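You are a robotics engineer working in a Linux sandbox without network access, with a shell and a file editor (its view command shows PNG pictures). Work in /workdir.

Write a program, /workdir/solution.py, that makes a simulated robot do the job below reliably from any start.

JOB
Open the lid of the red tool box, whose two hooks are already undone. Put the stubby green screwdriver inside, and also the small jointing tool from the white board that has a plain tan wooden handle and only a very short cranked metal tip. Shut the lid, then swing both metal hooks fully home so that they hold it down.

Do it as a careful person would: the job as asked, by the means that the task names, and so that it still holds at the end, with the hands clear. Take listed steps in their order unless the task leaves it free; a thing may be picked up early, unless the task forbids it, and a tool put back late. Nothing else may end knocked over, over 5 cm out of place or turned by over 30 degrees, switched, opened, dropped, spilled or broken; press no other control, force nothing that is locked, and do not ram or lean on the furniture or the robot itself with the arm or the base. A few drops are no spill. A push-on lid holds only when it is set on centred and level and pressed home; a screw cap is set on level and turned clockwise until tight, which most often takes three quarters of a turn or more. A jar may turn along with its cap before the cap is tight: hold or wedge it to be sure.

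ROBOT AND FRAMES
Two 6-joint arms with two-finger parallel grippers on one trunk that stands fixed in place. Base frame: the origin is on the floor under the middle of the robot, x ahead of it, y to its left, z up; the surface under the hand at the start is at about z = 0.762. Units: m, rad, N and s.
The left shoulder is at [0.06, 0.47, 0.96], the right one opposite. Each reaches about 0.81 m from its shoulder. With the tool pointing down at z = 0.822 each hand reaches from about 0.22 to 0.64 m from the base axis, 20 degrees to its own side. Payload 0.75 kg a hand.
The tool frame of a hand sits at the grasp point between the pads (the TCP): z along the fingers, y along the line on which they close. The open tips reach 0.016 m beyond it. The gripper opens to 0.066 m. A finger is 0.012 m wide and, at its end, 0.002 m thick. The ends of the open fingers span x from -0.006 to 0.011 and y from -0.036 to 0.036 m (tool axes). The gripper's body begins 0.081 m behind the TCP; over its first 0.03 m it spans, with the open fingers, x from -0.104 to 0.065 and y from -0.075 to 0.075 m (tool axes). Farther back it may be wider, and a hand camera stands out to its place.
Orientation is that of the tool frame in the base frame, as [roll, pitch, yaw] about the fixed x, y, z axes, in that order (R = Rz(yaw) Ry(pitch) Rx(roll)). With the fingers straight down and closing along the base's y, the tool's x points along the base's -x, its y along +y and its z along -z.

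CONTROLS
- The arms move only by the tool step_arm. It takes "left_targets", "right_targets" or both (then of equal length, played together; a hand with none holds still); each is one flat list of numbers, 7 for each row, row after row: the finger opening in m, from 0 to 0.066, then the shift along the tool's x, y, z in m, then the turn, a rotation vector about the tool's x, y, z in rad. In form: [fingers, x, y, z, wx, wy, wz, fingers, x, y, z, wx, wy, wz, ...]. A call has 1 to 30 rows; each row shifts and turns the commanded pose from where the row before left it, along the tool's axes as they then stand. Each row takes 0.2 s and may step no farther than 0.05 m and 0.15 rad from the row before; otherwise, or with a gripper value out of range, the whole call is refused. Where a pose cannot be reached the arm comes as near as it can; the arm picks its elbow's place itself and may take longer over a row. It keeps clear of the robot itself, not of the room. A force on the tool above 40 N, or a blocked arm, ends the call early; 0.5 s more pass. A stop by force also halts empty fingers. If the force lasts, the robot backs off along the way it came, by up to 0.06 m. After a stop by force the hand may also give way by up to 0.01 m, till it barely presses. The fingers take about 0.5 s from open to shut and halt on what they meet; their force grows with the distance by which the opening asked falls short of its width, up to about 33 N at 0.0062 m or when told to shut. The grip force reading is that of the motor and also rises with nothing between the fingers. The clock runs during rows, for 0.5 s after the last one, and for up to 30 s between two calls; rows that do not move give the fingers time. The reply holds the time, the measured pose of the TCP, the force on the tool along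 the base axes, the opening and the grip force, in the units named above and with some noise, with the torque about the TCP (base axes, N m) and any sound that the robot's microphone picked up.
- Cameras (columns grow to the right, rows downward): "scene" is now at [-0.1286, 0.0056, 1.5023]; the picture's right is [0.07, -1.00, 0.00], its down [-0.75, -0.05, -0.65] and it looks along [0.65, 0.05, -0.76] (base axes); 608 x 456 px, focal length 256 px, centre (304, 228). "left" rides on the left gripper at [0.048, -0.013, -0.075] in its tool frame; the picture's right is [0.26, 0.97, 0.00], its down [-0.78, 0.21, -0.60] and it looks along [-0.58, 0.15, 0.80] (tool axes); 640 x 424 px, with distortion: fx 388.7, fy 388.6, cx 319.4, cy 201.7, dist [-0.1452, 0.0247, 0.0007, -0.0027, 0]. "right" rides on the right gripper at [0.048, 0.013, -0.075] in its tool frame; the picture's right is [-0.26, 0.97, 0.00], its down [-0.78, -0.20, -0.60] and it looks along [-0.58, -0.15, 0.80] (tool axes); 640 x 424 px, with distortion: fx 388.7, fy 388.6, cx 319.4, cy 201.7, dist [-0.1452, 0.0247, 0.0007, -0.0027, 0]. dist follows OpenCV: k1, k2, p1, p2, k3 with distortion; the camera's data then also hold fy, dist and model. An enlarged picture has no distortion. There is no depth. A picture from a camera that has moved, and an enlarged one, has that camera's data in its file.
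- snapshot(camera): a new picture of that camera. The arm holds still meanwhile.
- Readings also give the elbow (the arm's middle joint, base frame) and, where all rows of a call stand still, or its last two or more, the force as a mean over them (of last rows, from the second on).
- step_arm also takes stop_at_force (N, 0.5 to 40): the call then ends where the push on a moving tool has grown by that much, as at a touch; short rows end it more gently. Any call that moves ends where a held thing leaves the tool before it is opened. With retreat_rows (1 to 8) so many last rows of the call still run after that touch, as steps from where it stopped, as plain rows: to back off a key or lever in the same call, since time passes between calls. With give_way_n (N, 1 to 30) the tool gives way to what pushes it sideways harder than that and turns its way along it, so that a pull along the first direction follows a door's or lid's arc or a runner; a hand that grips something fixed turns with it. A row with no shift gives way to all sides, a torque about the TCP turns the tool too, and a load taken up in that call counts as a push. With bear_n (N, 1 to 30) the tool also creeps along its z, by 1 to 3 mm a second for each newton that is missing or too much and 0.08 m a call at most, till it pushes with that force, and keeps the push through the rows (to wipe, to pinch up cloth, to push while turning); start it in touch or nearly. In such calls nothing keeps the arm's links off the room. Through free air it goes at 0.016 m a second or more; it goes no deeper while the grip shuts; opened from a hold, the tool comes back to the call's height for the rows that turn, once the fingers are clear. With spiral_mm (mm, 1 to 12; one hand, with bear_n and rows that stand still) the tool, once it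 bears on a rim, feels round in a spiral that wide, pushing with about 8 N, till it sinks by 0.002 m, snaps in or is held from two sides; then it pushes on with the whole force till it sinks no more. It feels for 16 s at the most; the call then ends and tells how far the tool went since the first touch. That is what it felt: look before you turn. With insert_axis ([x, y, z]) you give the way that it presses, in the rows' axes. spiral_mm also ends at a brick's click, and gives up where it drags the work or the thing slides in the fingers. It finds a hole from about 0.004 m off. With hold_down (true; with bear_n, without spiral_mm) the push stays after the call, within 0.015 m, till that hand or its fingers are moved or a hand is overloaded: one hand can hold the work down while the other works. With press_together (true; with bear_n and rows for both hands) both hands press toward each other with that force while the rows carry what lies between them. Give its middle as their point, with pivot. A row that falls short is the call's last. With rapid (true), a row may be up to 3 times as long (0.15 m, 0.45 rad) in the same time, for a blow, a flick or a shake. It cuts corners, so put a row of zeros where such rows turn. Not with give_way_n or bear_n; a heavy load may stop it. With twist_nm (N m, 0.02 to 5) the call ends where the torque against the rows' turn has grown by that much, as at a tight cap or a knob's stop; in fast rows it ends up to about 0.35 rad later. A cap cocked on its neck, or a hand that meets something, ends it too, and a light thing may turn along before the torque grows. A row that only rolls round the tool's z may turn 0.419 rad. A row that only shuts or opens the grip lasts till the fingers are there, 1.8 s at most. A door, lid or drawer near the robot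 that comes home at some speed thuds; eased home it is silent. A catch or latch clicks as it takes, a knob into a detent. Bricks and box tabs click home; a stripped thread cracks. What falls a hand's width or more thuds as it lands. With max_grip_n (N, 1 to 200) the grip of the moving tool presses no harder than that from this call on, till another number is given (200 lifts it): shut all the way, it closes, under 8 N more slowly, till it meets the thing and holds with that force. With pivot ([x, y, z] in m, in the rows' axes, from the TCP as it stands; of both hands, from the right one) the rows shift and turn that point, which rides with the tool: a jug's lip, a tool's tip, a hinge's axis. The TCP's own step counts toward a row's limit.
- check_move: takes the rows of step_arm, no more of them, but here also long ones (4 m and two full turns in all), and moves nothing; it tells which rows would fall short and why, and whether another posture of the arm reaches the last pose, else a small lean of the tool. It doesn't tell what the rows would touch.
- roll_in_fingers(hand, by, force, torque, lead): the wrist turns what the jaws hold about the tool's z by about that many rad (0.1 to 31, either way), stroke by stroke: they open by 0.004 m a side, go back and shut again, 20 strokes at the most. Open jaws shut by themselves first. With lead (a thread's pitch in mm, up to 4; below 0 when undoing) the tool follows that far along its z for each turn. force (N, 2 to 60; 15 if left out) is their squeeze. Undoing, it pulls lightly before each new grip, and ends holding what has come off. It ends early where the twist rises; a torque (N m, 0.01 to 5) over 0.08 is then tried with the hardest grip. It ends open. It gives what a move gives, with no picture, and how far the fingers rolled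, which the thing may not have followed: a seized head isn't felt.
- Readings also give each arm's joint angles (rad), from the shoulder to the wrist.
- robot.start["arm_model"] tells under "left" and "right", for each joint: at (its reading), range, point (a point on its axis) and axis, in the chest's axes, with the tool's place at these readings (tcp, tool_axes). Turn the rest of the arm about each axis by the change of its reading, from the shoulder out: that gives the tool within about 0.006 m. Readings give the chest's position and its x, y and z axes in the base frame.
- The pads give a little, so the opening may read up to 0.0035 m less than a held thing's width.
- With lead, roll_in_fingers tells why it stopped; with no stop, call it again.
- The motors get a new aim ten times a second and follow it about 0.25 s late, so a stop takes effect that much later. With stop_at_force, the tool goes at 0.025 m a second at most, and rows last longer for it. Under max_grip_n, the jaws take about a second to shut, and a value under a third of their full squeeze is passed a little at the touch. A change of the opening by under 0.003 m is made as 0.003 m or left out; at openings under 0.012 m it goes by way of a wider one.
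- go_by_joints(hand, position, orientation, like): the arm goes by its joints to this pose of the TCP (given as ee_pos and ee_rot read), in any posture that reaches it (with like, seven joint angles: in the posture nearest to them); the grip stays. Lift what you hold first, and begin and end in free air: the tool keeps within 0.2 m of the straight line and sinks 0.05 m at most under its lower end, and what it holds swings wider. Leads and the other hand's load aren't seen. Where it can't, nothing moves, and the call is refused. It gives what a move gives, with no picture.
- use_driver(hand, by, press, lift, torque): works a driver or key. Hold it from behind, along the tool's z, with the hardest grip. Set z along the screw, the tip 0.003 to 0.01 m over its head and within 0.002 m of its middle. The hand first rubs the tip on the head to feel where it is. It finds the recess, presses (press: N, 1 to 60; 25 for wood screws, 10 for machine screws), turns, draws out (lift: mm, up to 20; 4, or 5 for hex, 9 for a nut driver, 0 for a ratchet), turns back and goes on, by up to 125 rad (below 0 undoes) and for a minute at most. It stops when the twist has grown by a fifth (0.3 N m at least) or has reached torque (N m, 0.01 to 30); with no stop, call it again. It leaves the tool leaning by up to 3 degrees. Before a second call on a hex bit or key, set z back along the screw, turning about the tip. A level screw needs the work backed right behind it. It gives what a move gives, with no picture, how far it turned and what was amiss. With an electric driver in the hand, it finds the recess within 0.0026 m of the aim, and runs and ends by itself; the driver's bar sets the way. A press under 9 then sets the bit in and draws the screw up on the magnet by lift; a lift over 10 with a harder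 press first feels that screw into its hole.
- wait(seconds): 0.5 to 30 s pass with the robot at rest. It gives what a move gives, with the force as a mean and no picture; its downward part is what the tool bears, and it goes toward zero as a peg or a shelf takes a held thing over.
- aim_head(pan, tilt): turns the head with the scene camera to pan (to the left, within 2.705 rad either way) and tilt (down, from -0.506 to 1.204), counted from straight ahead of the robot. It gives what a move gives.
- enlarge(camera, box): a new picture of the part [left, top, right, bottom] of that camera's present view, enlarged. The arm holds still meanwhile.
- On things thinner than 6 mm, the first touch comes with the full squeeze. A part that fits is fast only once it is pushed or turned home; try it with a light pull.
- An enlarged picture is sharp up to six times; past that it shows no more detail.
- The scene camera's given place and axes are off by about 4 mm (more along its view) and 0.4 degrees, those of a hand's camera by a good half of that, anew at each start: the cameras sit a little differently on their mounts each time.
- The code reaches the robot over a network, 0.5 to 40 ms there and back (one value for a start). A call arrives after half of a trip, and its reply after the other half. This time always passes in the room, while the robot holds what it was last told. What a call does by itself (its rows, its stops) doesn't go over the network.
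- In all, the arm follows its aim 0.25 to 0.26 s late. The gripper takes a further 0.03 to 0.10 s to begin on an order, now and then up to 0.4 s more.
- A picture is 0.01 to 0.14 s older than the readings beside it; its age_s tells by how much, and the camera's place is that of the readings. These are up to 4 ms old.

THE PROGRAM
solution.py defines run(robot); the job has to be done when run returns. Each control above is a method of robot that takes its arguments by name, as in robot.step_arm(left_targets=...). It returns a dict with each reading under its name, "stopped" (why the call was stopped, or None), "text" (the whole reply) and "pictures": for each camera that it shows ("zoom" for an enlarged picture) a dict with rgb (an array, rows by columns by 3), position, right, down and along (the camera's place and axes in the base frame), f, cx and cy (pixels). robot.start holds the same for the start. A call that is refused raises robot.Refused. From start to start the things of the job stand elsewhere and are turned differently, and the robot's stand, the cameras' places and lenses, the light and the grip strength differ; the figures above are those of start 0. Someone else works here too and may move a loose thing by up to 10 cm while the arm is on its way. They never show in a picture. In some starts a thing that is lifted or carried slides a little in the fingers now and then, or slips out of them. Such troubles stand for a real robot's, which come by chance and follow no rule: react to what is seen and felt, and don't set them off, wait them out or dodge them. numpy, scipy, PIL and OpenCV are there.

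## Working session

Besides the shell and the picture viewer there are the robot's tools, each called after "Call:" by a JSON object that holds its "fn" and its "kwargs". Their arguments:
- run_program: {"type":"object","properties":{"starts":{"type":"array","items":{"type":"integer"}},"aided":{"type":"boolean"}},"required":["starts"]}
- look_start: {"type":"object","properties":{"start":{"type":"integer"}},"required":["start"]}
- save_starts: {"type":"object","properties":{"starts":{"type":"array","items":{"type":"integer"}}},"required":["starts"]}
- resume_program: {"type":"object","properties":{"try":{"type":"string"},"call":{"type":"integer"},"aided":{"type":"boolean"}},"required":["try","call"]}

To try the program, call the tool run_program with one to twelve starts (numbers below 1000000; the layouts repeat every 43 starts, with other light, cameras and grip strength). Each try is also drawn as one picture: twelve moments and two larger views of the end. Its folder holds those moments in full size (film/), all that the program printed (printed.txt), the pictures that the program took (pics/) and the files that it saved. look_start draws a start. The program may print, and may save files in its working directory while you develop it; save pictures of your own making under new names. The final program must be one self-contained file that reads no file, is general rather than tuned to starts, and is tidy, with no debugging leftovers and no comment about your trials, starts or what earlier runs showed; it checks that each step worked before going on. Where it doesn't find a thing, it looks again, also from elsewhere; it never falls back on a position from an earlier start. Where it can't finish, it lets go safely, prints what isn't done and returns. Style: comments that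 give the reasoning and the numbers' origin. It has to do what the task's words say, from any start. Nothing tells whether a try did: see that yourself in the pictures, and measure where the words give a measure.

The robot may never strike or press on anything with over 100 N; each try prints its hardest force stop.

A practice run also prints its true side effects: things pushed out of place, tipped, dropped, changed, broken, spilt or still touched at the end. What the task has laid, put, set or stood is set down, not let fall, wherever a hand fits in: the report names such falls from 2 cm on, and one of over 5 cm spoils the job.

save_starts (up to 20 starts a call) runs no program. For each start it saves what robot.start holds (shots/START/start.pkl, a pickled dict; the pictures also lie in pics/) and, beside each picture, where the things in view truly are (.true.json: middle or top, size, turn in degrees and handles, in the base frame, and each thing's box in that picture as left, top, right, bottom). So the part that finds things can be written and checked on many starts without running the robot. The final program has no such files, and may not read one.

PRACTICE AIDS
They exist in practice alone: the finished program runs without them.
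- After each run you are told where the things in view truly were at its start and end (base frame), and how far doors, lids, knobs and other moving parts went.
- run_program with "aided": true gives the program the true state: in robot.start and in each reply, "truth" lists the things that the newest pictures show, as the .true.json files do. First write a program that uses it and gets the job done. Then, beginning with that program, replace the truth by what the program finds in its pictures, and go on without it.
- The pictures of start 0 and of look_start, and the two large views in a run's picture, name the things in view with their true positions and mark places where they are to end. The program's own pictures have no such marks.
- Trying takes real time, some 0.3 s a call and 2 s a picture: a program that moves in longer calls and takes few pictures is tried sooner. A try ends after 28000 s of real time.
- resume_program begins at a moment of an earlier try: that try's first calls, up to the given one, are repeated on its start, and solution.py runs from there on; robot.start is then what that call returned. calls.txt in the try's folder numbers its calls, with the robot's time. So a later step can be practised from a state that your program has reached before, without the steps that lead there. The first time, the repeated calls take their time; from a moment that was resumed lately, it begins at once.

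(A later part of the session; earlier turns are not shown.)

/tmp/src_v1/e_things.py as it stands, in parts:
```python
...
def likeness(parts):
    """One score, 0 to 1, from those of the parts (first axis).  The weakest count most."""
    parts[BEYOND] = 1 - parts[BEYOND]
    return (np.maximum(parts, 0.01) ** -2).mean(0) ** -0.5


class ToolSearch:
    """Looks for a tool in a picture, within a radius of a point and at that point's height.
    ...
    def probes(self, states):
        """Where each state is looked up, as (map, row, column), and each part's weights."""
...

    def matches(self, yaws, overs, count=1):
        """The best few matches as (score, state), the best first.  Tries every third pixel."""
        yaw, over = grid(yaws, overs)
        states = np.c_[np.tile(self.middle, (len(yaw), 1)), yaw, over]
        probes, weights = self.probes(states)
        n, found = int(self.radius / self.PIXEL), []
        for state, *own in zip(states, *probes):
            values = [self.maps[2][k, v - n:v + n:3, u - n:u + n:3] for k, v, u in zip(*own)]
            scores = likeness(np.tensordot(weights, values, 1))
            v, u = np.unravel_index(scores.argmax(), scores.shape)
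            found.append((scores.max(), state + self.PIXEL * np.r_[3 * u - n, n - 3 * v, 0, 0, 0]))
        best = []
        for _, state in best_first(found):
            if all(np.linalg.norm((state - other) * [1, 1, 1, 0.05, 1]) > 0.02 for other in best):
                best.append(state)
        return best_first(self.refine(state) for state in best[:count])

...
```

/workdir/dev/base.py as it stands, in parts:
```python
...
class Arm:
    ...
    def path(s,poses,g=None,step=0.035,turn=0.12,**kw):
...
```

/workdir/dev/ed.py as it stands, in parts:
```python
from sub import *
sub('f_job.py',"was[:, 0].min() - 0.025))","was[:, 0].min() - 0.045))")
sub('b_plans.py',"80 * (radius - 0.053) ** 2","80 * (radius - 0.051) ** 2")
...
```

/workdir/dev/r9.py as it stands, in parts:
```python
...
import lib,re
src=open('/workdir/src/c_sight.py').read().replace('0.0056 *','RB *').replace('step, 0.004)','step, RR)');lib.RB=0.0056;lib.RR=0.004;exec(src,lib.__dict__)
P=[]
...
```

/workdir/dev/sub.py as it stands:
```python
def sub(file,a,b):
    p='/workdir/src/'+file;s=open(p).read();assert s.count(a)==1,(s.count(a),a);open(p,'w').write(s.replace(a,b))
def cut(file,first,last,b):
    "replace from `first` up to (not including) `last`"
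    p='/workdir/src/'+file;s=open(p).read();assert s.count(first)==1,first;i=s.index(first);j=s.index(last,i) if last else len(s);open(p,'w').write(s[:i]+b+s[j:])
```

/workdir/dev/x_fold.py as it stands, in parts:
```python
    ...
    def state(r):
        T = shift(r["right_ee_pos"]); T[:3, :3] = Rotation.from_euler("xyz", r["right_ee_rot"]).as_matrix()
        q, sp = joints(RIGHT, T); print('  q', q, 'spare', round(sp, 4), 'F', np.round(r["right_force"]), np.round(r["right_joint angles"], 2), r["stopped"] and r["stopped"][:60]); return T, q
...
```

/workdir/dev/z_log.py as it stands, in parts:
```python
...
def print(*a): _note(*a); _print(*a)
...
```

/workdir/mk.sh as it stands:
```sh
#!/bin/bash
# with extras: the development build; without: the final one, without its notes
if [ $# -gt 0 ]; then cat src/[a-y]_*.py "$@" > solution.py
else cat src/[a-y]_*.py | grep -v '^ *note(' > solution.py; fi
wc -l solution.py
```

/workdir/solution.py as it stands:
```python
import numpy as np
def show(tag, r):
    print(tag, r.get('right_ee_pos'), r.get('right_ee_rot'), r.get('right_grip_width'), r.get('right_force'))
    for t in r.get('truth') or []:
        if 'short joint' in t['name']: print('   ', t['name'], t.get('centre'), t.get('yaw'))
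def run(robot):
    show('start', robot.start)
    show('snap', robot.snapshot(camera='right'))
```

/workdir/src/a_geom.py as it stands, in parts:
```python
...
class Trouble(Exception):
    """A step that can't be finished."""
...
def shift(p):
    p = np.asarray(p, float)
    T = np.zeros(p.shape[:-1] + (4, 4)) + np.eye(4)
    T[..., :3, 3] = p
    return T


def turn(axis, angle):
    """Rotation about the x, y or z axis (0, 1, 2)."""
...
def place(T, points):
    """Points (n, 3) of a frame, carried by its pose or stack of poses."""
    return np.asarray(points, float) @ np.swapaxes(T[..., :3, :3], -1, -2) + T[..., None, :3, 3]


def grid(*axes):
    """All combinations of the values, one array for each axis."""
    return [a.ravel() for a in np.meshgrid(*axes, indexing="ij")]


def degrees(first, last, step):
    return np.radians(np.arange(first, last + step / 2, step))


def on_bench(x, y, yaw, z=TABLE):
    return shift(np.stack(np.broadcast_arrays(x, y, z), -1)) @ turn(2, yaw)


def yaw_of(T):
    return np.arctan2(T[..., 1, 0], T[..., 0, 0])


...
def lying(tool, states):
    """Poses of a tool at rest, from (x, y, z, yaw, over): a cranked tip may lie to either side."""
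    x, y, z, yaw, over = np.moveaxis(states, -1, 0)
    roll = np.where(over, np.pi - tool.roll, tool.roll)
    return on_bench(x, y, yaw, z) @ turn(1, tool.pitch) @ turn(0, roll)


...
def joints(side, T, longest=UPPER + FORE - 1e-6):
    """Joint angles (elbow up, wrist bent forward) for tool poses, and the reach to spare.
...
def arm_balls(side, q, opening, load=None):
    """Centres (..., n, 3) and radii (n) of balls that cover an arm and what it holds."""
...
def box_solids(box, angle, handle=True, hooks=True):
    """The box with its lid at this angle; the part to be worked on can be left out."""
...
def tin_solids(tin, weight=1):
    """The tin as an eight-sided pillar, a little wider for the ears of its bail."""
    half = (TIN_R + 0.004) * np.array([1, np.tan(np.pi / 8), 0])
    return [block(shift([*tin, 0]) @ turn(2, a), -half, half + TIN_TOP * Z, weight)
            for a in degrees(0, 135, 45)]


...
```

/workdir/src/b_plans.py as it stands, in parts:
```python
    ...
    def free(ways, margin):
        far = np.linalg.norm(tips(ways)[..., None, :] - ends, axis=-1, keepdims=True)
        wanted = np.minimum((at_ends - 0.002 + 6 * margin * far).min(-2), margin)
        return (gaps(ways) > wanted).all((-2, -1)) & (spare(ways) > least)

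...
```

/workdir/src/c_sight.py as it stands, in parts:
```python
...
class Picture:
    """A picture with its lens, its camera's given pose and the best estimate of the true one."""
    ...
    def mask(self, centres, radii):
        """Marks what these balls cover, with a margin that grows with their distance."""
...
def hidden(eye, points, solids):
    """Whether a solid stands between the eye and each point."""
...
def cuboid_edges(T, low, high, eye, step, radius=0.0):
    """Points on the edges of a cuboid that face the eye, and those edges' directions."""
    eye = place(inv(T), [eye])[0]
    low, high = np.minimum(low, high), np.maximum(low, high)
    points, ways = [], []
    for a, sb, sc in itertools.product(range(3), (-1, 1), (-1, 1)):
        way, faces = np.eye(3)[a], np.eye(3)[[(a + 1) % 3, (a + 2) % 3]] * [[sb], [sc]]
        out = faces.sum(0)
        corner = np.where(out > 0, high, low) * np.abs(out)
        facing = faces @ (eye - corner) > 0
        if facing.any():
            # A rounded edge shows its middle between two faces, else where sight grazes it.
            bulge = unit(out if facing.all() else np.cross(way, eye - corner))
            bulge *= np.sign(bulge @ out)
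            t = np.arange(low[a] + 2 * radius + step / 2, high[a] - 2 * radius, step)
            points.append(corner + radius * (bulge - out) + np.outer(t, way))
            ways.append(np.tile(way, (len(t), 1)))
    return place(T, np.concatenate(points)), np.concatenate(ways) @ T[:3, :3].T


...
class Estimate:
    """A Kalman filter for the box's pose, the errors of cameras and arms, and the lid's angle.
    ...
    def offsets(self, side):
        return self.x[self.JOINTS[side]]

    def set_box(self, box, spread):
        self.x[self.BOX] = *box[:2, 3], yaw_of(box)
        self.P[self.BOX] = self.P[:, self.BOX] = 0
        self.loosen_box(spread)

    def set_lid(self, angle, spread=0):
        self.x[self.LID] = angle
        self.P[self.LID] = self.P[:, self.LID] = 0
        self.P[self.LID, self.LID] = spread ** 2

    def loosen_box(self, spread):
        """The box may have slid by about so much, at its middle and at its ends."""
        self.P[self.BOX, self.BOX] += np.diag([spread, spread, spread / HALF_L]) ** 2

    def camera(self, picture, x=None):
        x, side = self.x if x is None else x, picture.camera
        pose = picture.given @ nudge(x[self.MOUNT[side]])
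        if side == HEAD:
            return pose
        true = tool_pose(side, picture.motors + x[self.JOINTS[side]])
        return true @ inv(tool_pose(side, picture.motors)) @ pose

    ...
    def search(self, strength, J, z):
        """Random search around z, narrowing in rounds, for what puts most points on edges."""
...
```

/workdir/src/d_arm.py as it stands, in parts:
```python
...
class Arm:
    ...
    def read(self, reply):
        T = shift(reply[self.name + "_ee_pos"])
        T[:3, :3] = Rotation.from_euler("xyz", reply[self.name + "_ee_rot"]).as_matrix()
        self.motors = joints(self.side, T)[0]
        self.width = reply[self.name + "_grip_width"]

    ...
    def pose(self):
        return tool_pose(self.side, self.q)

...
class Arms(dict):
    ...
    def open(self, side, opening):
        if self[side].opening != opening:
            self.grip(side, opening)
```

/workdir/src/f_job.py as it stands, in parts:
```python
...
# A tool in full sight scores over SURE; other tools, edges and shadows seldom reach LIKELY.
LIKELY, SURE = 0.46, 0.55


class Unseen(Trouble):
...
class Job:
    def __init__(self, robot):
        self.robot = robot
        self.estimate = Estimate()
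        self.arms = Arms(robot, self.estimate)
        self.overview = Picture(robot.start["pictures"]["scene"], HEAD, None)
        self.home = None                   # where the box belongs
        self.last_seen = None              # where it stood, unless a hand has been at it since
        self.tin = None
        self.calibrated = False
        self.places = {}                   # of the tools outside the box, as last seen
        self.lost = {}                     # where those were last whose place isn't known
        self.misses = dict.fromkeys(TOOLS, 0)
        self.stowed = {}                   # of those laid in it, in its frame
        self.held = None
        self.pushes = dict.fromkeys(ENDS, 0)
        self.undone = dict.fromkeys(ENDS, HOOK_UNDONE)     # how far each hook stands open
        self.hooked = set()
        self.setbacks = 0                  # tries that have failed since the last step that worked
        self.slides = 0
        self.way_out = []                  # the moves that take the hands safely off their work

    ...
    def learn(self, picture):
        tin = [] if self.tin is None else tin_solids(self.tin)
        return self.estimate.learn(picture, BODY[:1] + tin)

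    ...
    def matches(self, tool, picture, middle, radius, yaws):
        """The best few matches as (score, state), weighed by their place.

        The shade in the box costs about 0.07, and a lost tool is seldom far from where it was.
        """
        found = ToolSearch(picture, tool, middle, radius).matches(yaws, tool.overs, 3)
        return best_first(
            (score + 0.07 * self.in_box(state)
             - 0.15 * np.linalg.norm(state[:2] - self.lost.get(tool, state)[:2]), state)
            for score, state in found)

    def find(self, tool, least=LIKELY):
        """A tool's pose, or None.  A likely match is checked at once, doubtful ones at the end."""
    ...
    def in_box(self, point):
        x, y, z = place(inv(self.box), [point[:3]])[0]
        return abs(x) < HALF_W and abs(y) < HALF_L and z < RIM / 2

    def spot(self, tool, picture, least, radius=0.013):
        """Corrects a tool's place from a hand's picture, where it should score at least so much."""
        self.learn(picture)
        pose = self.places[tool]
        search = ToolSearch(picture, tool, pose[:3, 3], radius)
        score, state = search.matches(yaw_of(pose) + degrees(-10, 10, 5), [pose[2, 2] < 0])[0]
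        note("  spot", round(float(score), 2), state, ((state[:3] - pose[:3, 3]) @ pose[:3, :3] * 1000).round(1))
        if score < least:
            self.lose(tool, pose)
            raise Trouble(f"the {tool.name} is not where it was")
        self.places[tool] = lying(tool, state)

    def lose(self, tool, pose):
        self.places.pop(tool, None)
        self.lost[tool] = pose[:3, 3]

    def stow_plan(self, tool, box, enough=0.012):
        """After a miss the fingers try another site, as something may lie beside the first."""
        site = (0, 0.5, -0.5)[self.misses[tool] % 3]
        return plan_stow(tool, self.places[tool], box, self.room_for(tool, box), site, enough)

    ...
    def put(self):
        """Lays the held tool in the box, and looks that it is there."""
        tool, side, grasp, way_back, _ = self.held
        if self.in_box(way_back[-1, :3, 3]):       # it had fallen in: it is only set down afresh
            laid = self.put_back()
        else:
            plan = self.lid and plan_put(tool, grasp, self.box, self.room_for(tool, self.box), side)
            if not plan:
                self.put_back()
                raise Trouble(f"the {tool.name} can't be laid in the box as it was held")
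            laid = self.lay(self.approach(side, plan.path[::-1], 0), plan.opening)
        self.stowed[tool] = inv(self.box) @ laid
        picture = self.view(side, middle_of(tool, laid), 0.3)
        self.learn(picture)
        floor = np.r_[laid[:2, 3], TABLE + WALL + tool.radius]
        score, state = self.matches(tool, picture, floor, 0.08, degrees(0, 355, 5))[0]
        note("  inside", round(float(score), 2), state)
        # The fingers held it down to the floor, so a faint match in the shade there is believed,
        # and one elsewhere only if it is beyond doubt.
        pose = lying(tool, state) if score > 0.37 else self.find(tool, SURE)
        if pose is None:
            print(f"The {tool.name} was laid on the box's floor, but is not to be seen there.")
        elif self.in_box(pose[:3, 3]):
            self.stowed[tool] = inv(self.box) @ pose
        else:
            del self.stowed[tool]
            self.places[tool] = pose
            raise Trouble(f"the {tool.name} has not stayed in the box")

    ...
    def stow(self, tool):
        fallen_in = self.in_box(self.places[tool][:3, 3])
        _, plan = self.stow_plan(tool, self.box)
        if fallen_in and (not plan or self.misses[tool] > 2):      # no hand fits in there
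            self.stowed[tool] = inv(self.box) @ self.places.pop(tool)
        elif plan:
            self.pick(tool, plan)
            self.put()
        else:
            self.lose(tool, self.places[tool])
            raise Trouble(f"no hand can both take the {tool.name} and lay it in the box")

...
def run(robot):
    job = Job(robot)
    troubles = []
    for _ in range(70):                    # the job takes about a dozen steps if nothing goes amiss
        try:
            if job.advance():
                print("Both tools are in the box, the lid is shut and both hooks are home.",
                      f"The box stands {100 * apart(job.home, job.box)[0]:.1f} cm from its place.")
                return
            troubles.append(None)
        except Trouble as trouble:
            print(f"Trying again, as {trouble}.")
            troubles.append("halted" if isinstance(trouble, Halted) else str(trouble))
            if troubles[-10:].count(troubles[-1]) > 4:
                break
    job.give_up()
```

Call:
{"fn": "resume_program", "kwargs": {"try": "055_start713", "call": 128, "aided": true}}

```text
start 713: the program ran to its end; ended at 293 s after 1 calls; force stops 0; side effects: none; picture: runs/058_start713/film.png
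truly, at the start (base frame, m): tool box lid middle [0.445, -0.15, 0.915], turned to -0.0 degrees (shut 0.0, open 105.0); stubby screwdriver middle [0.38, 0.21, 0.939], turned -90.0 degrees; tool box middle [0.445, -0.15, 0.822], turned 80.0 degrees; short jointer middle [0.674, -0.433, 0.792], turned 67.0 degrees; lid middle [0.38, 0.21, 0.921], turned -90.0 degrees; emulsion tin middle [0.38, 0.21, 0.84], turned -90.0 degrees
truly, at the end (base frame, m): tool box lid middle [0.271, -0.17, 0.968], turned to 105.0 degrees (shut 0.0, open 105.0); stubby screwdriver middle [0.472, -0.113, 0.783], turned -65.0 degrees; tool box middle [0.423, -0.15, 0.822], turned 97.0 degrees; short jointer middle [0.674, -0.433, 0.792], turned 67.0 degrees; right tool box hook middle [0.509, 0.005, 0.869], turned to 51.0 degrees (shut 0.0, open 80.0); left tool box hook middle [0.545, -0.278, 0.869], turned to 51.1 degrees (shut 0.0, open 80.0); pointing jointer middle [0.781, -0.472, 0.792], turned 31.0 degrees; flat jointer middle [0.772, -0.293, 0.793], turned 6.0 degrees; tongue trowel middle [0.847, -0.366, 0.799], turned 59.0 degrees; tan rag middle [0.564, -0.213, 0.765], its own corners [[0.588, -0.122, 0.768], [0.509, -0.244, 0.762], [0.589, -0.302, 0.767], [0.511, -0.182, 0.762]], 63% lying open; finishing trowel middle [0.928, -0.558, 0.803], turned -121.0 degrees; notched spreader middle [0.856, -0.236, 0.785], turned 107.0 degrees; bucket trowel middle [0.772, -0.154, 0.816], turned 161.0 degrees; lid middle [0.38, 0.21, 0.921], turned -90.0 degrees
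truly, parts that move: tool box lid turns from 0 (shut) to 105 (open) degrees: -0 at the start, -0 to 105 on the way, 105 at the end; right tool box hook turns from 0 (shut) to 80 (open) degrees: 51 at the start, 51 to 51 on the way, 51 at the end; left tool box hook turns from 0 (shut) to 80 (open) degrees: 51.1 at the start, 51.1 to 51.1 on the way, 51.1 at the end
start [0.6288, -0.4733, 0.894] [-3.117, 0.333, -2.04] 0.0658 [-26.4, 3.7, -2.2]
    short jointer [0.674, -0.433, 0.792] 67.0
snap None None None None
    short jointer [0.674, -0.433, 0.792] 67.0
```

```bash
cd /workdir && ./mk.sh dev/z_log.py
```

```text
2207 solution.py
```

Call:
{"fn": "run_program", "kwargs": {"starts": [713,720], "aided": true}}

```text
start 713: the program ran to its end; ended at 549 s after 237 calls; force stops 0; side effects: none; picture: runs/059_start713/film.png
truly, at the start (base frame, m): tool box lid middle [0.445, -0.15, 0.915], turned to -0.0 degrees (shut 0.0, open 105.0); stubby screwdriver middle [0.38, 0.21, 0.939], turned -90.0 degrees; tool box middle [0.445, -0.15, 0.822], turned 80.0 degrees; short jointer middle [0.674, -0.433, 0.792], turned 67.0 degrees; lid middle [0.38, 0.21, 0.921], turned -90.0 degrees; emulsion tin middle [0.38, 0.21, 0.84], turned -90.0 degrees
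truly, at the end (base frame, m): tool box lid middle [0.425, -0.148, 0.915], turned to -0.0 degrees (shut 0.0, open 105.0); tool box middle [0.424, -0.148, 0.822], turned 98.0 degrees; right tool box hook middle [0.512, -0.016, 0.89], turned to 0.0 degrees (shut 0.0, open 80.0); left tool box hook middle [0.544, -0.252, 0.89], turned to 0.0 degrees (shut 0.0, open 80.0); lid middle [0.38, 0.21, 0.921], turned -90.0 degrees
truly, parts that move: tool box lid turns from 0 (shut) to 105 (open) degrees: -0 at the start, -0 to 105 on the way, -0 at the end; right tool box hook turns from 0 (shut) to 80 (open) degrees: 50.1 at the start, -0 to 52.3 on the way, 0 at the end; left tool box hook turns from 0 (shut) to 80 (open) degrees: 50.4 at the start, -0 to 52.7 on the way, 0 at the end; safety drawer slides from 0 (shut) to 330 (open) mm: 0 at the start, 0 to 0 on the way, 0 at the end
Trying again, as stopped in row 5 (left hand): the held thing left the tool; the commanded pose is now the measured one.
Both tools are in the box, the lid is shut and both hooks are home. The box stands 2.4 cm from its place.

start 720: the program ran to its end; ended at 407 s after 190 calls; force stops 0; side effects: none; picture: runs/059_start720/film.png
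truly, at the start (base frame, m): tool box lid middle [0.345, -0.066, 0.915], turned to -0.0 degrees (shut 0.0, open 105.0); stubby screwdriver middle [0.38, 0.31, 0.939], turned -90.0 degrees; tool box middle [0.345, -0.066, 0.822], turned -74.0 degrees; short jointer middle [0.674, -0.333, 0.792], turned 67.0 degrees; right tool box hook middle [0.285, -0.232, 0.869], turned to 50.3 degrees (shut 0.0, open 80.0); left tool box hook middle [0.205, 0.042, 0.869], turned to 50.3 degrees (shut 0.0, open 80.0); lid middle [0.38, 0.31, 0.921], turned -90.0 degrees; emulsion tin middle [0.38, 0.31, 0.84], turned -90.0 degrees; tan rag middle [0.563, -0.114, 0.765], its own corners [[0.588, -0.022, 0.769], [0.509, -0.144, 0.763], [0.59, -0.202, 0.767], [0.51, -0.082, 0.763]], 62% lying open
truly, at the end (base frame, m): tool box lid middle [0.342, -0.068, 0.915], turned to -0.0 degrees (shut 0.0, open 105.0); tool box middle [0.342, -0.068, 0.822], turned -75.0 degrees; right tool box hook middle [0.273, -0.21, 0.889], turned to 0.0 degrees (shut 0.0, open 80.0); left tool box hook middle [0.21, 0.02, 0.889], turned to 0.0 degrees (shut 0.0, open 80.0); lid middle [0.38, 0.31, 0.921], turned -90.0 degrees; emulsion tin middle [0.38, 0.31, 0.84], turned -90.0 degrees
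truly, parts that move: tool box lid turns from 0 (shut) to 105 (open) degrees: -0 at the start, -0 to 105 on the way, -0 at the end; right tool box hook turns from 0 (shut) to 80 (open) degrees: 50.3 at the start, -0 to 52.1 on the way, 0 at the end; left tool box hook turns from 0 (shut) to 80 (open) degrees: 50.3 at the start, -0 to 52 on the way, 0 at the end; safety drawer slides from 0 (shut) to 330 (open) mm: 0 at the start, 0 to 0 on the way, 0 at the end
Both tools are in the box, the lid is shut and both hooks are home. The box stands 0.3 cm from its place.
```

```bash
cd /workdir && ls dev | tr '\n' ' '; echo; ls runs/*/log.pkl | wc -l; ls runs/*/log.pkl | sed 's/_start.*//' | uniq -c | tr '\n' ' '; echo; grep -l "def pic\|def load" dev/*.py; grep -h -A12 "> pick jointer" runs/059_start713/notes.txt | cut -c1-150 | head -16
```

```text
base.py carry0.pkl carry1.pkl d1.py ds.py e1.py e10.py e11.py e12.py e13.py e14.py e15.py e2.py e3.py e4.py e5.py e6.py e7.py e8.py e9.py e_things_old.py ed.py err.pkl err1.py f1.py f2.py f3.py f4.py f5.py f6.py feas.py feas2.py feas3.py fit0.py fr.py fr2.py g.py g2.py g3.py g4.py g5.py gap.pkl h1.py h2.py h5.py h6.py h7.py h8.py hk.py hooks.pkl inside.py j1.py j2.py j3.py j4.py j5.py j6.py k1.py k2.py k3.py lib.py m1.py m2.py m3.py m4.py p1.py p10.py p2.py p3.py p4.py p5.py p6.py p7.py p8.py p9.py probe.py prof.py r1.py r2.py r3.py r4.py r5.py r6.py r6.sh r7.py r8.py r9.py s1.py s2.py sheet2.py sheet3.py st2.py st3.py st4.py stand.py sub.py t1.py t2.py t3.py t4.py t5.py trav0.pkl trav1.pkl util.py v1.py v2.py v3.py v4.py v5.py v6.py x_fold.py z_aid.py z_data.py z_exp.py z_hook.py z_log.py z_slide.py 
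198
      1 runs/007       4 runs/008       3 runs/010       1 runs/011       2 runs/012       4 runs/013       2 runs/014       2 runs/015       6 runs/016       6 runs/019       7 runs/021       6 runs/022       5 runs/024       4 runs/025       4 runs/026       8 runs/027       8 runs/028       8 runs/029      12 runs/030      12 runs/033      12 runs/035      12 runs/041      12 runs/042       8 runs/043      12 runs/044       1 runs/047      10 runs/048       8 runs/051       6 runs/052      10 runs/053       2 runs/059 
dev/util.py
[151] > pick jointer
[155]   learn 1 False 0 box [ 0.427 -0.151] 7.5 (array([ 3.3, -2.7]), 'lid', 105.0)
[155]   spot 0.6 [ 0.641 -0.443  0.793  1.088  0.   ] [ 4.8  2.2 -0.4]
[158]   learn 1 False 0 box [ 0.427 -0.151] 7.5 (array([ 3.3, -2.7]), 'lid', 105.0)
[158]   spot 0.49 [ 0.645 -0.444  0.793  1.099  0.   ] [ 0.7 -3.9  0.7]
[159]   settle 1 3.3
[160]   learn 1 False 0 box [ 0.427 -0.151] 7.5 (array([ 3.3, -2.7]), 'lid', 105.0)
[160]   spot 0.44 [ 0.644 -0.443  0.793  1.068  0.   ] [ 0.6  1.8 -0.3]
[162] force 30
[163]   settle 1 1.0
[164] lower [0.9 0.8 3. ]
[166] grip jointer 0.0238
[167]   truth short jointer [0.675, -0.433, 0.792] -> [0.673, -0.438, 0.85] 67.0
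```

```bash
cd /workdir && cat dev/util.py | head -50; cat dev/base.py | head -20; python - <<'E'
import glob,re,numpy as np
S={'jointer':[[],[],[]],'screwdriver':[[],[],[]]}
for f in sorted(glob.glob('runs/0[45]*/notes.txt')):
    tool=None;k=0
    for l in open(f):
        m=re.search(r'> pick (\w+)',l)
        if m: tool=m.group(1);k=0
        m=re.search(r'  spot ([\d.]+)',l)
        if m and tool and k<3: S[tool][k].append(float(m.group(1)));k+=1
for t in S:
    for k in range(3): print(t,k,len(S[t][k]),np.percentile(S[t][k],[0,2,5,10,25,50,90]).round(2))
E
```

```text
import json,pickle,cv2,numpy as np
from base import *
def loadpic(path):
    p=json.load(open(path.replace('.png','.json')))
    for k in('position','right','down','along','dist'):
        if k in p:p[k]=np.array(p[k],float)
    p['rgb']=cv2.imread(path)[...,::-1].copy();return p
def start_truth(s):
    th={}
    for c in ['scene','left','right']:
        for t in json.load(open(f'/workdir/shots/{s%43}/pics/000_{c}.true.json'))['things']: th[t['name']]=t
    return th
def true_box(s):
    T=start_truth(s);c=np.array(T['tool box']['centre']);yaw=np.radians(T['tool box']['yaw'])
    l=T['tool box lid'];f1=np.array([np.sin(yaw),-np.cos(yaw),0]);f2=c-l['pivot'];f2[2]=0;f2=unit(f2);a=np.array(l['axis']);f3=unit(np.cross(UP,a))
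    f=unit(f1+f3+0.7*f2);assert f1@f2>0.99 and f1@f3>0.99,(f1,f2,f3)
    return np.array([c[0],c[1],0.762]),np.column_stack([f,np.cross(UP,f),UP])
def project(p,X,C=None,R=None):
    C=p['position'] if C is None else C
    R=np.column_stack([p['right'],p['down'],p['along']]) if R is None else R
    d=(np.asarray(X)-C)@R;x=d[...,0]/d[...,2];y=d[...,1]/d[...,2]
    if 'dist' in p:
        k1,k2,p1,p2,_=p['dist'];r=x*x+y*y;k=1+k1*r+k2*r*r
        x,y=x*k+2*p1*x*y+p2*(r+2*x*x),y*k+p1*(r+2*y*y)+2*p2*x*y
    return np.stack([p['cx']+p['f']*x,p['cy']+p.get('fy',p['f'])*y],-1)
def rectify(p,o,a,b,la,lb,res,C=None,R=None):
    A,B=np.meshgrid(np.arange(la[0],la[1],res),np.arange(lb[0],lb[1],res))
    uv=project(p,o+A[...,None]*a+B[...,None]*b,C,R).astype(np.float32)-0.5
    return cv2.remap(p['rgb'],uv[...,0],uv[...,1],cv2.INTER_CUBIC)
def box_edges(h=0.162):
    E=[]
    for z in(0,h):
        for s in(-1,1):
            E.append(([s*.095,-.2,z],[s*.095,.2,z]));E.append(([-.095,s*.2,z],[.095,s*.2,z]))
    for a in(-1,1):
        for b in(-1,1):E.append(([a*.095,b*.2,0],[a*.095,b*.2,h]))
    E+=[([0,-.055,.194],[0,.055,.194]),([0,-.055,h],[0,-.055,.194]),([0,.055,h],[0,.055,.194])]
    return np.array(E)
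def draw(im,p,segs,col=(0,255,0),C=None,R=None):
    C_=p['position'] if C is None else C;R_=np.column_stack([p['right'],p['down'],p['along']]) if R is None else R
    for a,b in segs:
        X=np.linspace(a,b,60);d=(X-C_)@R_;ok=(d[:,2]>0.02)&(np.hypot(d[:,0],d[:,1])<1.4*d[:,2])
        uv=project(p,X,C,R)[ok]
        if len(uv)>1:cv2.polylines(im,[((uv-0.5)*16).astype(np.int32)],False,col,1,cv2.LINE_AA,4)
def montage(ims,cols,out='/workdir/view/a.png',sc=1):
    H=max(i.shape[0] for i in ims);W=max(i.shape[1] for i in ims);rows=(len(ims)+cols-1)//cols
    M=np.zeros((rows*H,cols*W,3),np.uint8)
    for k,i in enumerate(ims): M[k//cols*H:k//cols*H+i.shape[0],k%cols*W:k%cols*W+i.shape[1]]=i
    if sc!=1:M=cv2.resize(M,None,fx=sc,fy=sc,interpolation=cv2.INTER_AREA)
    cv2.imwrite(out,M[...,::-1])
import numpy as np, cv2, pickle, time
from scipy.spatial.transform import Rotation as Rot
np.set_printoptions(precision=4,suppress=True,linewidth=160)
UP=np.array([0,0,1.])
def unit(v):
    v=np.asarray(v,float); return v/np.linalg.norm(v)
def rot(w): return Rot.from_rotvec(w).as_matrix()
def rotvec(R): return Rot.from_matrix(R).as_rotvec()
def frame(z,y):
    z=unit(z); y=unit(y-z*(np.asarray(y)@z)); return np.column_stack([np.cross(y,z),y,z])
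D=np.diag([-1.,1,-1])
class Kin:
    def __init__(s,m,chest):
        J=[0,1,3,4,5,6]
        s.at=np.array(m['at'])[J]; s.rng=np.array(m['range'])[J]; s.pt=np.array(m['point'])[J]+chest
        s.ax=np.array([unit(m['axis'][j]) for j in J]); s.tcp=np.array(m['tcp'])+chest; s.R=Rot.from_matrix(np.array(m['tool_axes']).T).as_matrix()
    def fk(s,q):
        R=np.eye(3);t=np.zeros(3);P=[];A=[]
        for i in range(6):
            P.append(R@s.pt[i]+t);A.append(R@s.ax[i])
jointer 0 92 [0.43 0.49 0.52 0.53 0.57 0.62 0.66]
jointer 1 92 [0.37 0.4  0.42 0.42 0.44 0.47 0.52]
jointer 2 92 [0.17 0.34 0.37 0.39 0.42 0.44 0.48]
screwdriver 0 83 [0.56 0.66 0.7  0.71 0.82 0.86 0.89]
screwdriver 1 83 [0.43 0.43 0.43 0.45 0.66 0.79 0.86]
screwdriver 2 83 [0.4  0.4  0.42 0.43 0.57 0.65 0.83]
```

```bash
cd /workdir && cat > dev/n1.py <<'E'
import sys,glob,pickle,importlib.util,numpy as np,cv2
sys.path.insert(0,'/workdir')
src=''.join(open(f).read() for f in sorted(glob.glob('/workdir/src/[a-y]_*.py')))
G={'note':lambda *a:None}; exec(src,G); globals().update(G)
def pic(e):
    d=dict(e['data']); d['rgb']=cv2.imdecode(e['jpg'],1)
    p=Picture(d,e['camera'],e['motors']); p.pose=e['pose']
    p.free=np.unpackbits(e['free'])[:p.free.size].reshape(p.free.shape).astype(np.float32); return p
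def picks(pattern):
    for f in sorted(glob.glob(pattern)):
        L=pickle.load(open(f,'rb')); i=0
        while i<len(L)-2:
            w=L[i]['what']
            if w.startswith('pick') and all(L[i+k]['what']==w and L[i+k]['camera']!=0 for k in range(3)):
                yield f.split('/')[-2],(JOINTER if 'jointer' in w else SCREWDRIVER),L[i:i+3]; i+=3
            else: i+=1
if __name__=='__main__':
    out=[]; rng=np.random.default_rng(0)
    for name,tool,es in picks(sys.argv[1]):
        e=es[2]; p=pic(e); pose=e['places'][tool.name]; yaws=yaw_of(pose)+degrees(-10,10,5); ov=[pose[2,2]<0]
        def near(at,r): return ToolSearch(p,tool,at,r).matches(yaws,ov)[0]
        def off(st,at): return (st[:3]-at)@pose[:3,:3]
        at=pose[:3,3]; s,st=near(at,0.005); w,wt=near(at,0.05)
        row=dict(name=name,tool=tool.name,s=s,w=w,woff=off(wt,st[:3]),moved=[])
        for _ in range(5):
            a=rng.uniform(0,6.3); d=rng.uniform(0.02,0.06); at2=st[:3]+d*np.array([np.cos(a),np.sin(a),0])
            s2,st2=near(at2,0.005); w2,wt2=near(at2,0.05)
            row['moved'].append((off(st,at2),s2,w2,off(wt2,at2)))
        out.append(row)
    pickle.dump(out,open(sys.argv[2],'wb'))
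E
export OMP_NUM_THREADS=1; (time python dev/n1.py 'runs/04[1-8]_*/log.pkl' /tmp/n1a.pkl) 2>&1 | tail -5 & (time python dev/n1.py 'runs/05*/log.pkl' /tmp/n1b.pkl) 2>&1 | tail -5; wait
```

```text
real	0m52.663s
user	0m47.624s
sys	0m4.324s

real	1m53.645s
user	1m42.786s
sys	0m15.057s
```

```bash
cd /workdir && cat > dev/n2.py <<'E'
import pickle,numpy as np
np.set_printoptions(precision=3,suppress=True)
R=pickle.load(open('/tmp/n1a.pkl','rb'))+pickle.load(open('/tmp/n1b.pkl','rb'))
for t in 'jointer','screwdriver':
    r=[x for x in R if x['tool']==t]; print(t,len(r))
    print(' true',np.percentile([x['s'] for x in r],[0,2,5,10,50,90]))
    fa=[(x['name'],round(x['s'],2),round(x['w'],2),(x['woff']*1000).round()[:2]) for x in r if abs(x['woff'][1])>0.005]
    print(' wide elsewhere:',len(fa)); [print('   ',*f) for f in fa]
    m=[m for x in r if x['s']>0.36 for m in x['moved'] if abs(m[0][1])>0.011 or t!='jointer']
    s2=np.array([a[1] for a in m]); w2=np.array([a[2] for a in m])
    print(' moved',len(m),np.percentile(s2,[50,75,90,95,99,100]),'accepted',(s2>0.33).mean())
    for mg in 0.02,0.04,0.06: print('  margin',mg,'accepted',((s2>0.33)&(w2<s2+mg)).mean(),'false alarms',np.mean([x['w']>x['s']+mg for x in r]))
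E
python dev/n2.py
```

```text
jointer 92
 true [0.173 0.342 0.367 0.39  0.439 0.48 ]
 wide elsewhere: 6
    041_start279 0.32 0.48 [ 16. -17.]
    044_start354 0.35 0.45 [ 11. -15.]
    048_start430 0.17 0.48 [ 33. -31.]
    051_start432 0.36 0.46 [ -2. -17.]
    051_start536 0.41 0.38 [-47.  27.]
    053_start417 0.38 0.47 [ -0. -17.]
 moved 355 [0.314 0.342 0.367 0.38  0.446 0.47 ] accepted 0.36619718309859156
  margin 0.02 accepted 0.028169014084507043 false alarms 0.08695652173913043
  margin 0.04 accepted 0.05352112676056338 false alarms 0.07608695652173914
  margin 0.06 accepted 0.14366197183098592 false alarms 0.06521739130434782
screwdriver 83
 true [0.4   0.403 0.421 0.431 0.647 0.832]
 wide elsewhere: 0
 moved 415 [0.245 0.328 0.347 0.353 0.366 0.455] accepted 0.2433734939759036
  margin 0.02 accepted 0.02650602409638554 false alarms 0.0
  margin 0.04 accepted 0.03614457831325301 false alarms 0.0
  margin 0.06 accepted 0.05060240963855422 false alarms 0.0
```

```bash
cd /workdir && cat dev/sub.py; cat > dev/n3.py <<'E'
from n1 import *
out=[]
for name,tool,es in picks(sys.argv[1]):
    for k,r in enumerate((0.013,0.013,0.005)):
        e=es[k]; p=pic(e); pose=e['places'][tool.name]; yaws=yaw_of(pose)+degrees(-10,10,5); ov=[pose[2,2]<0]
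        (s,st),(w,wt)=(ToolSearch(p,tool,pose[:3,3],q).matches(yaws,ov)[0] for q in (r,0.06))
        if w>s+0.015: 
            t=e['truth'].get('short jointer' if tool is JOINTER else 'stubby screwdriver',{})
            t0=es[0]['truth'].get('short jointer' if tool is JOINTER else 'stubby screwdriver',{})
            print(name,tool.name,k,round(s,3),round(w,3),((wt-st)[:3]@pose[:3,:3]*1000).round()[:2],t0.get('centre'),t.get('centre'))
E
cd dev; export OMP_NUM_THREADS=1; python n3.py '/workdir/runs/04[1-8]_*/log.pkl' > /tmp/a.txt 2>&1 & python n3.py '/workdir/runs/05*/log.pkl' > /tmp/b.txt 2>&1; wait; cat /tmp/a.txt /tmp/b.txt
```

```text
def sub(file,a,b):
    p='/workdir/src/'+file;s=open(p).read();assert s.count(a)==1,(s.count(a),a);open(p,'w').write(s.replace(a,b))
def cut(file,first,last,b):
    "replace from `first` up to (not including) `last`"
    p='/workdir/src/'+file;s=open(p).read();assert s.count(first)==1,first;i=s.index(first);j=s.index(last,i) if last else len(s);open(p,'w').write(s[:i]+b+s[j:])
041_start279 jointer 2 0.321 0.484 [ 16. -17.] [0.674, -0.533, 0.792] [0.704, -0.525, 0.792]
041_start283 jointer 2 0.445 0.466 [-2.  1.] [0.674, -0.433, 0.792] [0.674, -0.433, 0.792]
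042_start264 screwdriver 1 0.678 0.715 [1. 0.] [0.43, 0.16, 0.939] [0.43, 0.16, 0.939]
044_start346 jointer 0 0.468 0.558 [ 2. -6.] [0.683, -0.235, 0.792] [0.683, -0.235, 0.792]
044_start346 jointer 2 0.371 0.443 [20.  0.] [0.683, -0.235, 0.792] [0.703, -0.213, 0.792]
044_start354 jointer 2 0.347 0.455 [ 10. -15.] [0.675, -0.289, 0.792] [0.703, -0.277, 0.792]
044_start361 screwdriver 1 0.787 0.802 [-0.  1.] [0.38, 0.31, 0.939] [0.38, 0.31, 0.939]
044_start383 jointer 1 0.581 0.603 [-2. -1.] [0.674, -0.383, 0.792] [0.674, -0.383, 0.792]
048_start430 jointer 2 0.173 0.485 [ 33. -31.] [0.674, -0.233, 0.792] [0.716, -0.211, 0.792]
048_start450 screwdriver 2 0.634 0.66 [-1. -1.] [0.48, 0.21, 0.939] [0.48, 0.21, 0.939]
051_start432 jointer 1 0.371 0.567 [  6. -17.] [0.674, -0.233, 0.792] [0.704, -0.226, 0.792]
051_start432 jointer 2 0.361 0.464 [ -1. -17.] [0.674, -0.233, 0.792] [0.704, -0.226, 0.792]
051_start451 screwdriver 0 0.678 0.717 [-1. -0.] [0.38, 0.11, 0.939] [0.38, 0.11, 0.939]
051_start477 jointer 2 0.406 0.435 [-10.  -1.] [0.674, -0.433, 0.792] [0.674, -0.433, 0.792]
051_start477 jointer 1 0.389 0.434 [-19.  -1.] [0.541, -0.349, 0.767] [0.541, -0.349, 0.767]
051_start477 jointer 2 0.352 0.407 [-23.  -0.] [0.541, -0.349, 0.767] [0.541, -0.349, 0.767]
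052_start537 screwdriver 2 0.693 0.71 [-0.  0.] [0.38, 0.11, 0.939] [0.38, 0.11, 0.939]
053_start417 jointer 1 0.411 0.578 [ -0. -13.] [0.674, -0.383, 0.792] [0.704, -0.375, 0.792]
053_start417 jointer 2 0.385 0.466 [ -1. -18.] [0.674, -0.383, 0.792] [0.704, -0.375, 0.792]
```

```bash
cd /workdir && cat > dev/n4.py <<'E'
from n1 import *
import json
np.set_printoptions(precision=3,suppress=True)
D='/workdir/runs/055_start720/pics/'
def load(k):
    f=glob.glob(D+'%03d_*.png'%k)[0]; d=json.load(open(f[:-4]+'.json')); d['rgb']=cv2.imread(f)[...,::-1].copy(); return d,f.split('_')[-1][:-4]
st=pickle.load(open('/workdir/shots/32/start.pkl','rb'))
def mount(side):
    T=shift(st[NAME[side]+'_ee_pos']); T[:3,:3]=Rotation.from_euler('xyz',st[NAME[side]+'_ee_rot']).as_matrix()
    return inv(T)@Picture(st['pictures'][NAME[side]],side,None).given
est=Estimate(); est.set_box(on_bench(0.345,-0.066,np.radians(-74-90)),0.003)
def dev(k):
    d,c=load(k); cam={'zoom':HEAD,'left':LEFT,'right':RIGHT}[c]; m=None
    if cam: m=joints(cam,Picture(d,cam,None).given@inv(mount(cam)))[0]
    p=Picture(d,cam,m); p.pose=est.camera(p)
    if cam: p.mask(*arm_balls(cam,m+est.offsets(cam),OPEN))
    return p
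for k in 7,8,12,15,22,26,31: print(k,est.learn(dev(k),BODY[:1]),est.x[:3])
est.set_lid(LID_OPEN); est.loosen_box(0.004)
for k in 87,109,120,150,155: print(k,est.learn(dev(k),BODY[:1]),est.x[:3])
p=dev(189); print(est.learn(p,BODY[:1]))
pickle.dump((p.__dict__,est.box),open('/tmp/p189.pkl','wb'))
c=p.eye+p.pose[:3,2]*0.3; print(c)
for mid in ([c[0],c[1],TABLE+WALL+0.013],):
  for s,stt in ToolSearch(p,JOINTER,np.array(mid),0.1).matches(degrees(0,355,5),(0,1),6):
    print(round(s,2),stt,place(inv(est.box),[stt[:3]])[0],hidden(p.eye,stt[None,:3],box_solids(est.box,LID_OPEN)))
T=ToolSearch(p,JOINTER,np.array(mid),0.06); cv2.imwrite('/tmp/top.png',np.hstack([np.uint8(255*(T.top.rgb[...,::-1]/255)**0.5),cv2.cvtColor(np.uint8(255*T.maps[1][:12].max(0)),cv2.COLOR_GRAY2BGR),cv2.cvtColor(np.uint8(255*T.maps[1][12:24].max(0)),cv2.COLOR_GRAY2BGR)]))
E
cd dev; OMP_NUM_THREADS=1 python n4.py
```

```text
7 True [ 0.345 -0.066 -2.863]
8 True [ 0.344 -0.064 -2.869]
12 True [ 0.345 -0.065 -2.871]
15 True [ 0.345 -0.066 -2.869]
22 True [ 0.347 -0.064 -2.865]
26 True [ 0.347 -0.064 -2.865]
31 True [ 0.347 -0.064 -2.865]
87 True [ 0.348 -0.064 -2.875]
109 True [ 0.348 -0.064 -2.875]
120 True [ 0.348 -0.064 -2.875]
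150 True [ 0.348 -0.064 -2.874]
155 True [ 0.348 -0.064 -2.874]
True
[ 0.42  -0.091  0.785]
0.43 [ 0.396 -0.083  0.778  5.286  0.   ] [-0.041  0.031  0.016] [False]
0.42 [ 0.457 -0.043  0.778  1.703  0.   ] [-0.11   0.009  0.016] [ True]
0.4 [ 0.473 -0.1    0.778  4.879  0.   ] [-0.11   0.068  0.016] [ True]
0.37 [ 0.456 -0.041  0.778  1.717  1.   ] [-0.109  0.007  0.016] [ True]
0.37 [ 0.464 -0.08   0.778  5.075  0.   ] [-0.107  0.046  0.016] [ True]
0.34 [ 0.388 -0.07   0.778  2.085  0.   ] [-0.036  0.017  0.016] [False]
```

```bash
cd /workdir && cp -r src src_v2 && cat > /tmp/ed1.py <<'E'
import sys; sys.path.insert(0,'/workdir/dev')
from sub import *
# the crash: a camera within the box's outline sees none of its outer edges
sub('c_sight.py','''    points, ways = [], []
    for a, sb, sc''','''    points, ways = [np.zeros((0, 3))], [np.zeros((0, 3))]      # from inside, none faces it
    for a, sb, sc''')
# no matches where a solid is in the way
cut('e_things.py','    def matches(self, yaws, overs, count=1):','        best = []\n','''    def matches(self, yaws, overs, count=1, solids=()):
        """The best few matches as (score, state), the best first.  Tries every third pixel.

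        What would have to lie behind one of the solids is only that solid's own edges.
        """
        yaw, over = grid(yaws, overs)
        states = np.c_[np.tile(self.middle, (len(yaw), 1)), yaw, over]
        (layers, *pixels), weights = self.probes(states)
        n, found = int(self.radius / self.PIXEL), []
        y, x = grid(*[self.PIXEL * np.arange(-n, n, 3)] * 2)
        moves = np.c_[x, -y, 0 * x]
        in_sight = ~hidden(self.top.eye, self.middle + moves, solids)
        for state, *own in zip(states, layers, *np.clip(pixels, n, len(self.top.rgb) - n)):
            values = [self.maps[2][k, v - n:v + n:3, u - n:u + n:3] for k, v, u in zip(*own)]
            scores = likeness(np.tensordot(weights, values, 1)).ravel() * in_sight
            found.append((scores.max(), state + np.r_[moves[scores.argmax()], 0, 0]))
''')
sub('f_job.py','''        found = ToolSearch(picture, tool, middle, radius).matches(yaws, tool.overs, 3)
''','''        solids = box_solids(self.box, self.lid, handle=False, hooks=False) + tin_solids(self.tin)
        found = ToolSearch(picture, tool, middle, radius).matches(yaws, tool.overs, 3, solids)
''')
cut('f_job.py','    def spot(self, tool, picture','    def lose(','''    def spot(self, tool, picture, least, radius=0.013):
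        """Corrects a tool's place from a hand's picture, where it should score at least so much.

        Of a tool close by, so little shows that its bare place may score that much too.  So a
        clearly better match to one side, or far along, also means that it has been moved.
        """
        self.learn(picture)
        pose = self.places[tool]
        (score, state), (rival, elsewhere) = (
            ToolSearch(picture, tool, pose[:3, 3], reach).matches(
                yaw_of(pose) + degrees(-10, 10, 5), [pose[2, 2] < 0])[0] for reach in (radius, 0.06))
        along, aside, _ = np.abs((elsewhere - state)[:3] @ turn(2, state[3])[:3, :3])
        note("  spot", round(float(score), 2), state, ((state[:3] - pose[:3, 3]) @ pose[:3, :3] * 1000).round(1), "rival", round(float(rival), 2), round(along * 1000), round(aside * 1000))
        moved = rival > score + 0.03 and (aside > 0.008 or along > tool.half / 2)
        if moved or score + SHADE * self.in_box(state) < least:
            self.lose(tool, pose)
            raise Trouble(f"the {tool.name} is not where it was")
        self.places[tool] = lying(tool, state)

''')
sub('f_job.py','''LIKELY, SURE = 0.46, 0.55
''','''LIKELY, SURE = 0.46, 0.55
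SHADE = 0.07                       # about what the shade in the box takes off a score
''')
sub('f_job.py','''        """The best few matches as (score, state), weighed by their place.

        The shade in the box costs about 0.07, and a lost tool is seldom far from where it was.
        """''','''        """The best few matches as (score, state).  A lost tool is seldom far from where it was."""''')
sub('f_job.py','(score + 0.07 * self.in_box(state)','(score + SHADE * self.in_box(state)')
sub('f_job.py','''        pose = lying(tool, state) if score > 0.37 else self.find(tool, SURE)''','''        pose = lying(tool, state) if score > 0.37 and self.in_box(state) else self.find(tool, SURE)''')
sub('f_job.py','''        self.misses = dict.fromkeys(TOOLS, 0)
''','''        self.misses = dict.fromkeys(TOOLS, 0)
        self.rescues = dict.fromkeys(TOOLS, 0)             # tries to take it from within the box
''')
sub('f_job.py','''        _, plan = self.stow_plan(tool, self.box)
        if fallen_in and (not plan or self.misses[tool] > 2):      # no hand fits in there''','''        self.rescues[tool] += fallen_in
        _, plan = self.stow_plan(tool, self.box)
        if fallen_in and (not plan or self.rescues[tool] > 3):     # no hand fits in there''')
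sub('f_job.py','''        except Trouble as trouble:
            print''','''        except (Trouble, robot.Refused, ValueError) as trouble:    # the last: a degenerate fit
            print''')
E
python /tmp/ed1.py && ./mk.sh && python /tmp/unused.py; awk 'length>100 {print FILENAME": "FNR": "length}' solution.py; sed -n '/def matches(self, yaws/,/def refine/p' src/e_things.py
```

```text
2151 solution.py
def run
undefined set()
solution.py: 1831: 101
    def matches(self, yaws, overs, count=1, solids=()):
        """The best few matches as (score, state), the best first.  Tries every third pixel.

        What would have to lie behind one of the solids is only that solid's own edges.
        """
        yaw, over = grid(yaws, overs)
        states = np.c_[np.tile(self.middle, (len(yaw), 1)), yaw, over]
        (layers, *pixels), weights = self.probes(states)
        n, found = int(self.radius / self.PIXEL), []
        y, x = grid(*[self.PIXEL * np.arange(-n, n, 3)] * 2)
        moves = np.c_[x, -y, 0 * x]
        in_sight = ~hidden(self.top.eye, self.middle + moves, solids)
        for state, *own in zip(states, layers, *np.clip(pixels, n, len(self.top.rgb) - n)):
            values = [self.maps[2][k, v - n:v + n:3, u - n:u + n:3] for k, v, u in zip(*own)]
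            scores = likeness(np.tensordot(weights, values, 1)).ravel() * in_sight
            found.append((scores.max(), state + np.r_[moves[scores.argmax()], 0, 0]))
        best = []
        for _, state in best_first(found):
            if all(np.linalg.norm((state - other) * [1, 1, 1, 0.05, 1]) > 0.02 for other in best):
                best.append(state)
        return best_first(self.refine(state) for state in best[:count])

    def refine(self, state):
```

```bash
cd /workdir && python - <<'E'
import sys; sys.path.insert(0,'/workdir/dev')
from sub import *
sub('f_job.py','''        (score, state), (rival, elsewhere) = (
            ToolSearch(picture, tool, pose[:3, 3], reach).matches(
                yaw_of(pose) + degrees(-10, 10, 5), [pose[2, 2] < 0])[0] for reach in (radius, 0.06))
''','''        lies = yaw_of(pose) + degrees(-10, 10, 5), [pose[2, 2] < 0]
        (score, state), (rival, elsewhere) = (
            ToolSearch(picture, tool, pose[:3, 3], far).matches(*lies)[0] for far in (radius, 0.06))
''')
E
./mk.sh; awk 'length>100 {print FILENAME": "FNR": "length}' solution.py
cat >> dev/n4.py <<'E'
print('--- with solids')
sol=box_solids(est.box,LID_OPEN,handle=False,hooks=False)
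for d in ((0,0),(0.03,0),(0,0.03),(0.03,-0.03)):
  m=np.array(mid)+[*d,0]
  print([(round(float(s),2),place(inv(est.box),[stt[:3]])[0][:2].round(3).tolist()) for s,stt in ToolSearch(p,JOINTER,m,0.08).matches(degrees(0,355,5),(0,1),3,sol)])
est.set_box(on_bench(0.379,-0.063,np.radians(-86-90)),0.003)
for k in 560,561,565,568,570:
    p=dev(k); print(k,est.learn(p,BODY[:1]),place(inv(est.box),[p.eye])[0])
    if k>561: print('   ',[ToolSearch(p,JOINTER,np.array([0.39,-0.09,0.778]),r).matches(np.radians(-62)+degrees(-10,10,5),(0,))[0] for r in (0.06,)])
E
cd dev; OMP_NUM_THREADS=1 python n4.py | sed -n '/---/,$p'
```

```text
2151 solution.py
--- with solids
[(0.44, [-0.042, 0.034]), (0.35, [-0.039, 0.025]), (0.29, [-0.076, 0.08])]
[(0.44, [-0.042, 0.034]), (0.35, [-0.037, 0.017]), (0.33, [-0.026, -0.01])]
[(0.43, [-0.041, 0.031]), (0.35, [-0.039, 0.025]), (0.29, [-0.077, 0.081])]
[(0.44, [-0.042, 0.034]), (0.36, [-0.117, 0.01]), (0.35, [-0.037, 0.017])]
560 True [ 0.515 -0.103  0.732]
561 True [ 0.517 -0.103  0.732]
565 True [-0.028  0.038  0.273]
    [(np.float32(0.46585533), array([ 0.426, -0.089,  0.778, -1.182,  0.   ]))]
568 True [ 0.038 -0.068  0.164]
    [(np.float32(0.41202834), array([ 0.428, -0.095,  0.778, -1.169,  0.   ]))]
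570 True [ 0.007 -0.04   0.123]
    [(np.float32(0.3412459), array([ 0.438, -0.12 ,  0.778, -1.191,  0.   ]))]
```

```bash
cd /workdir && ./mk.sh dev/z_log.py
```

```text
2220 solution.py
```

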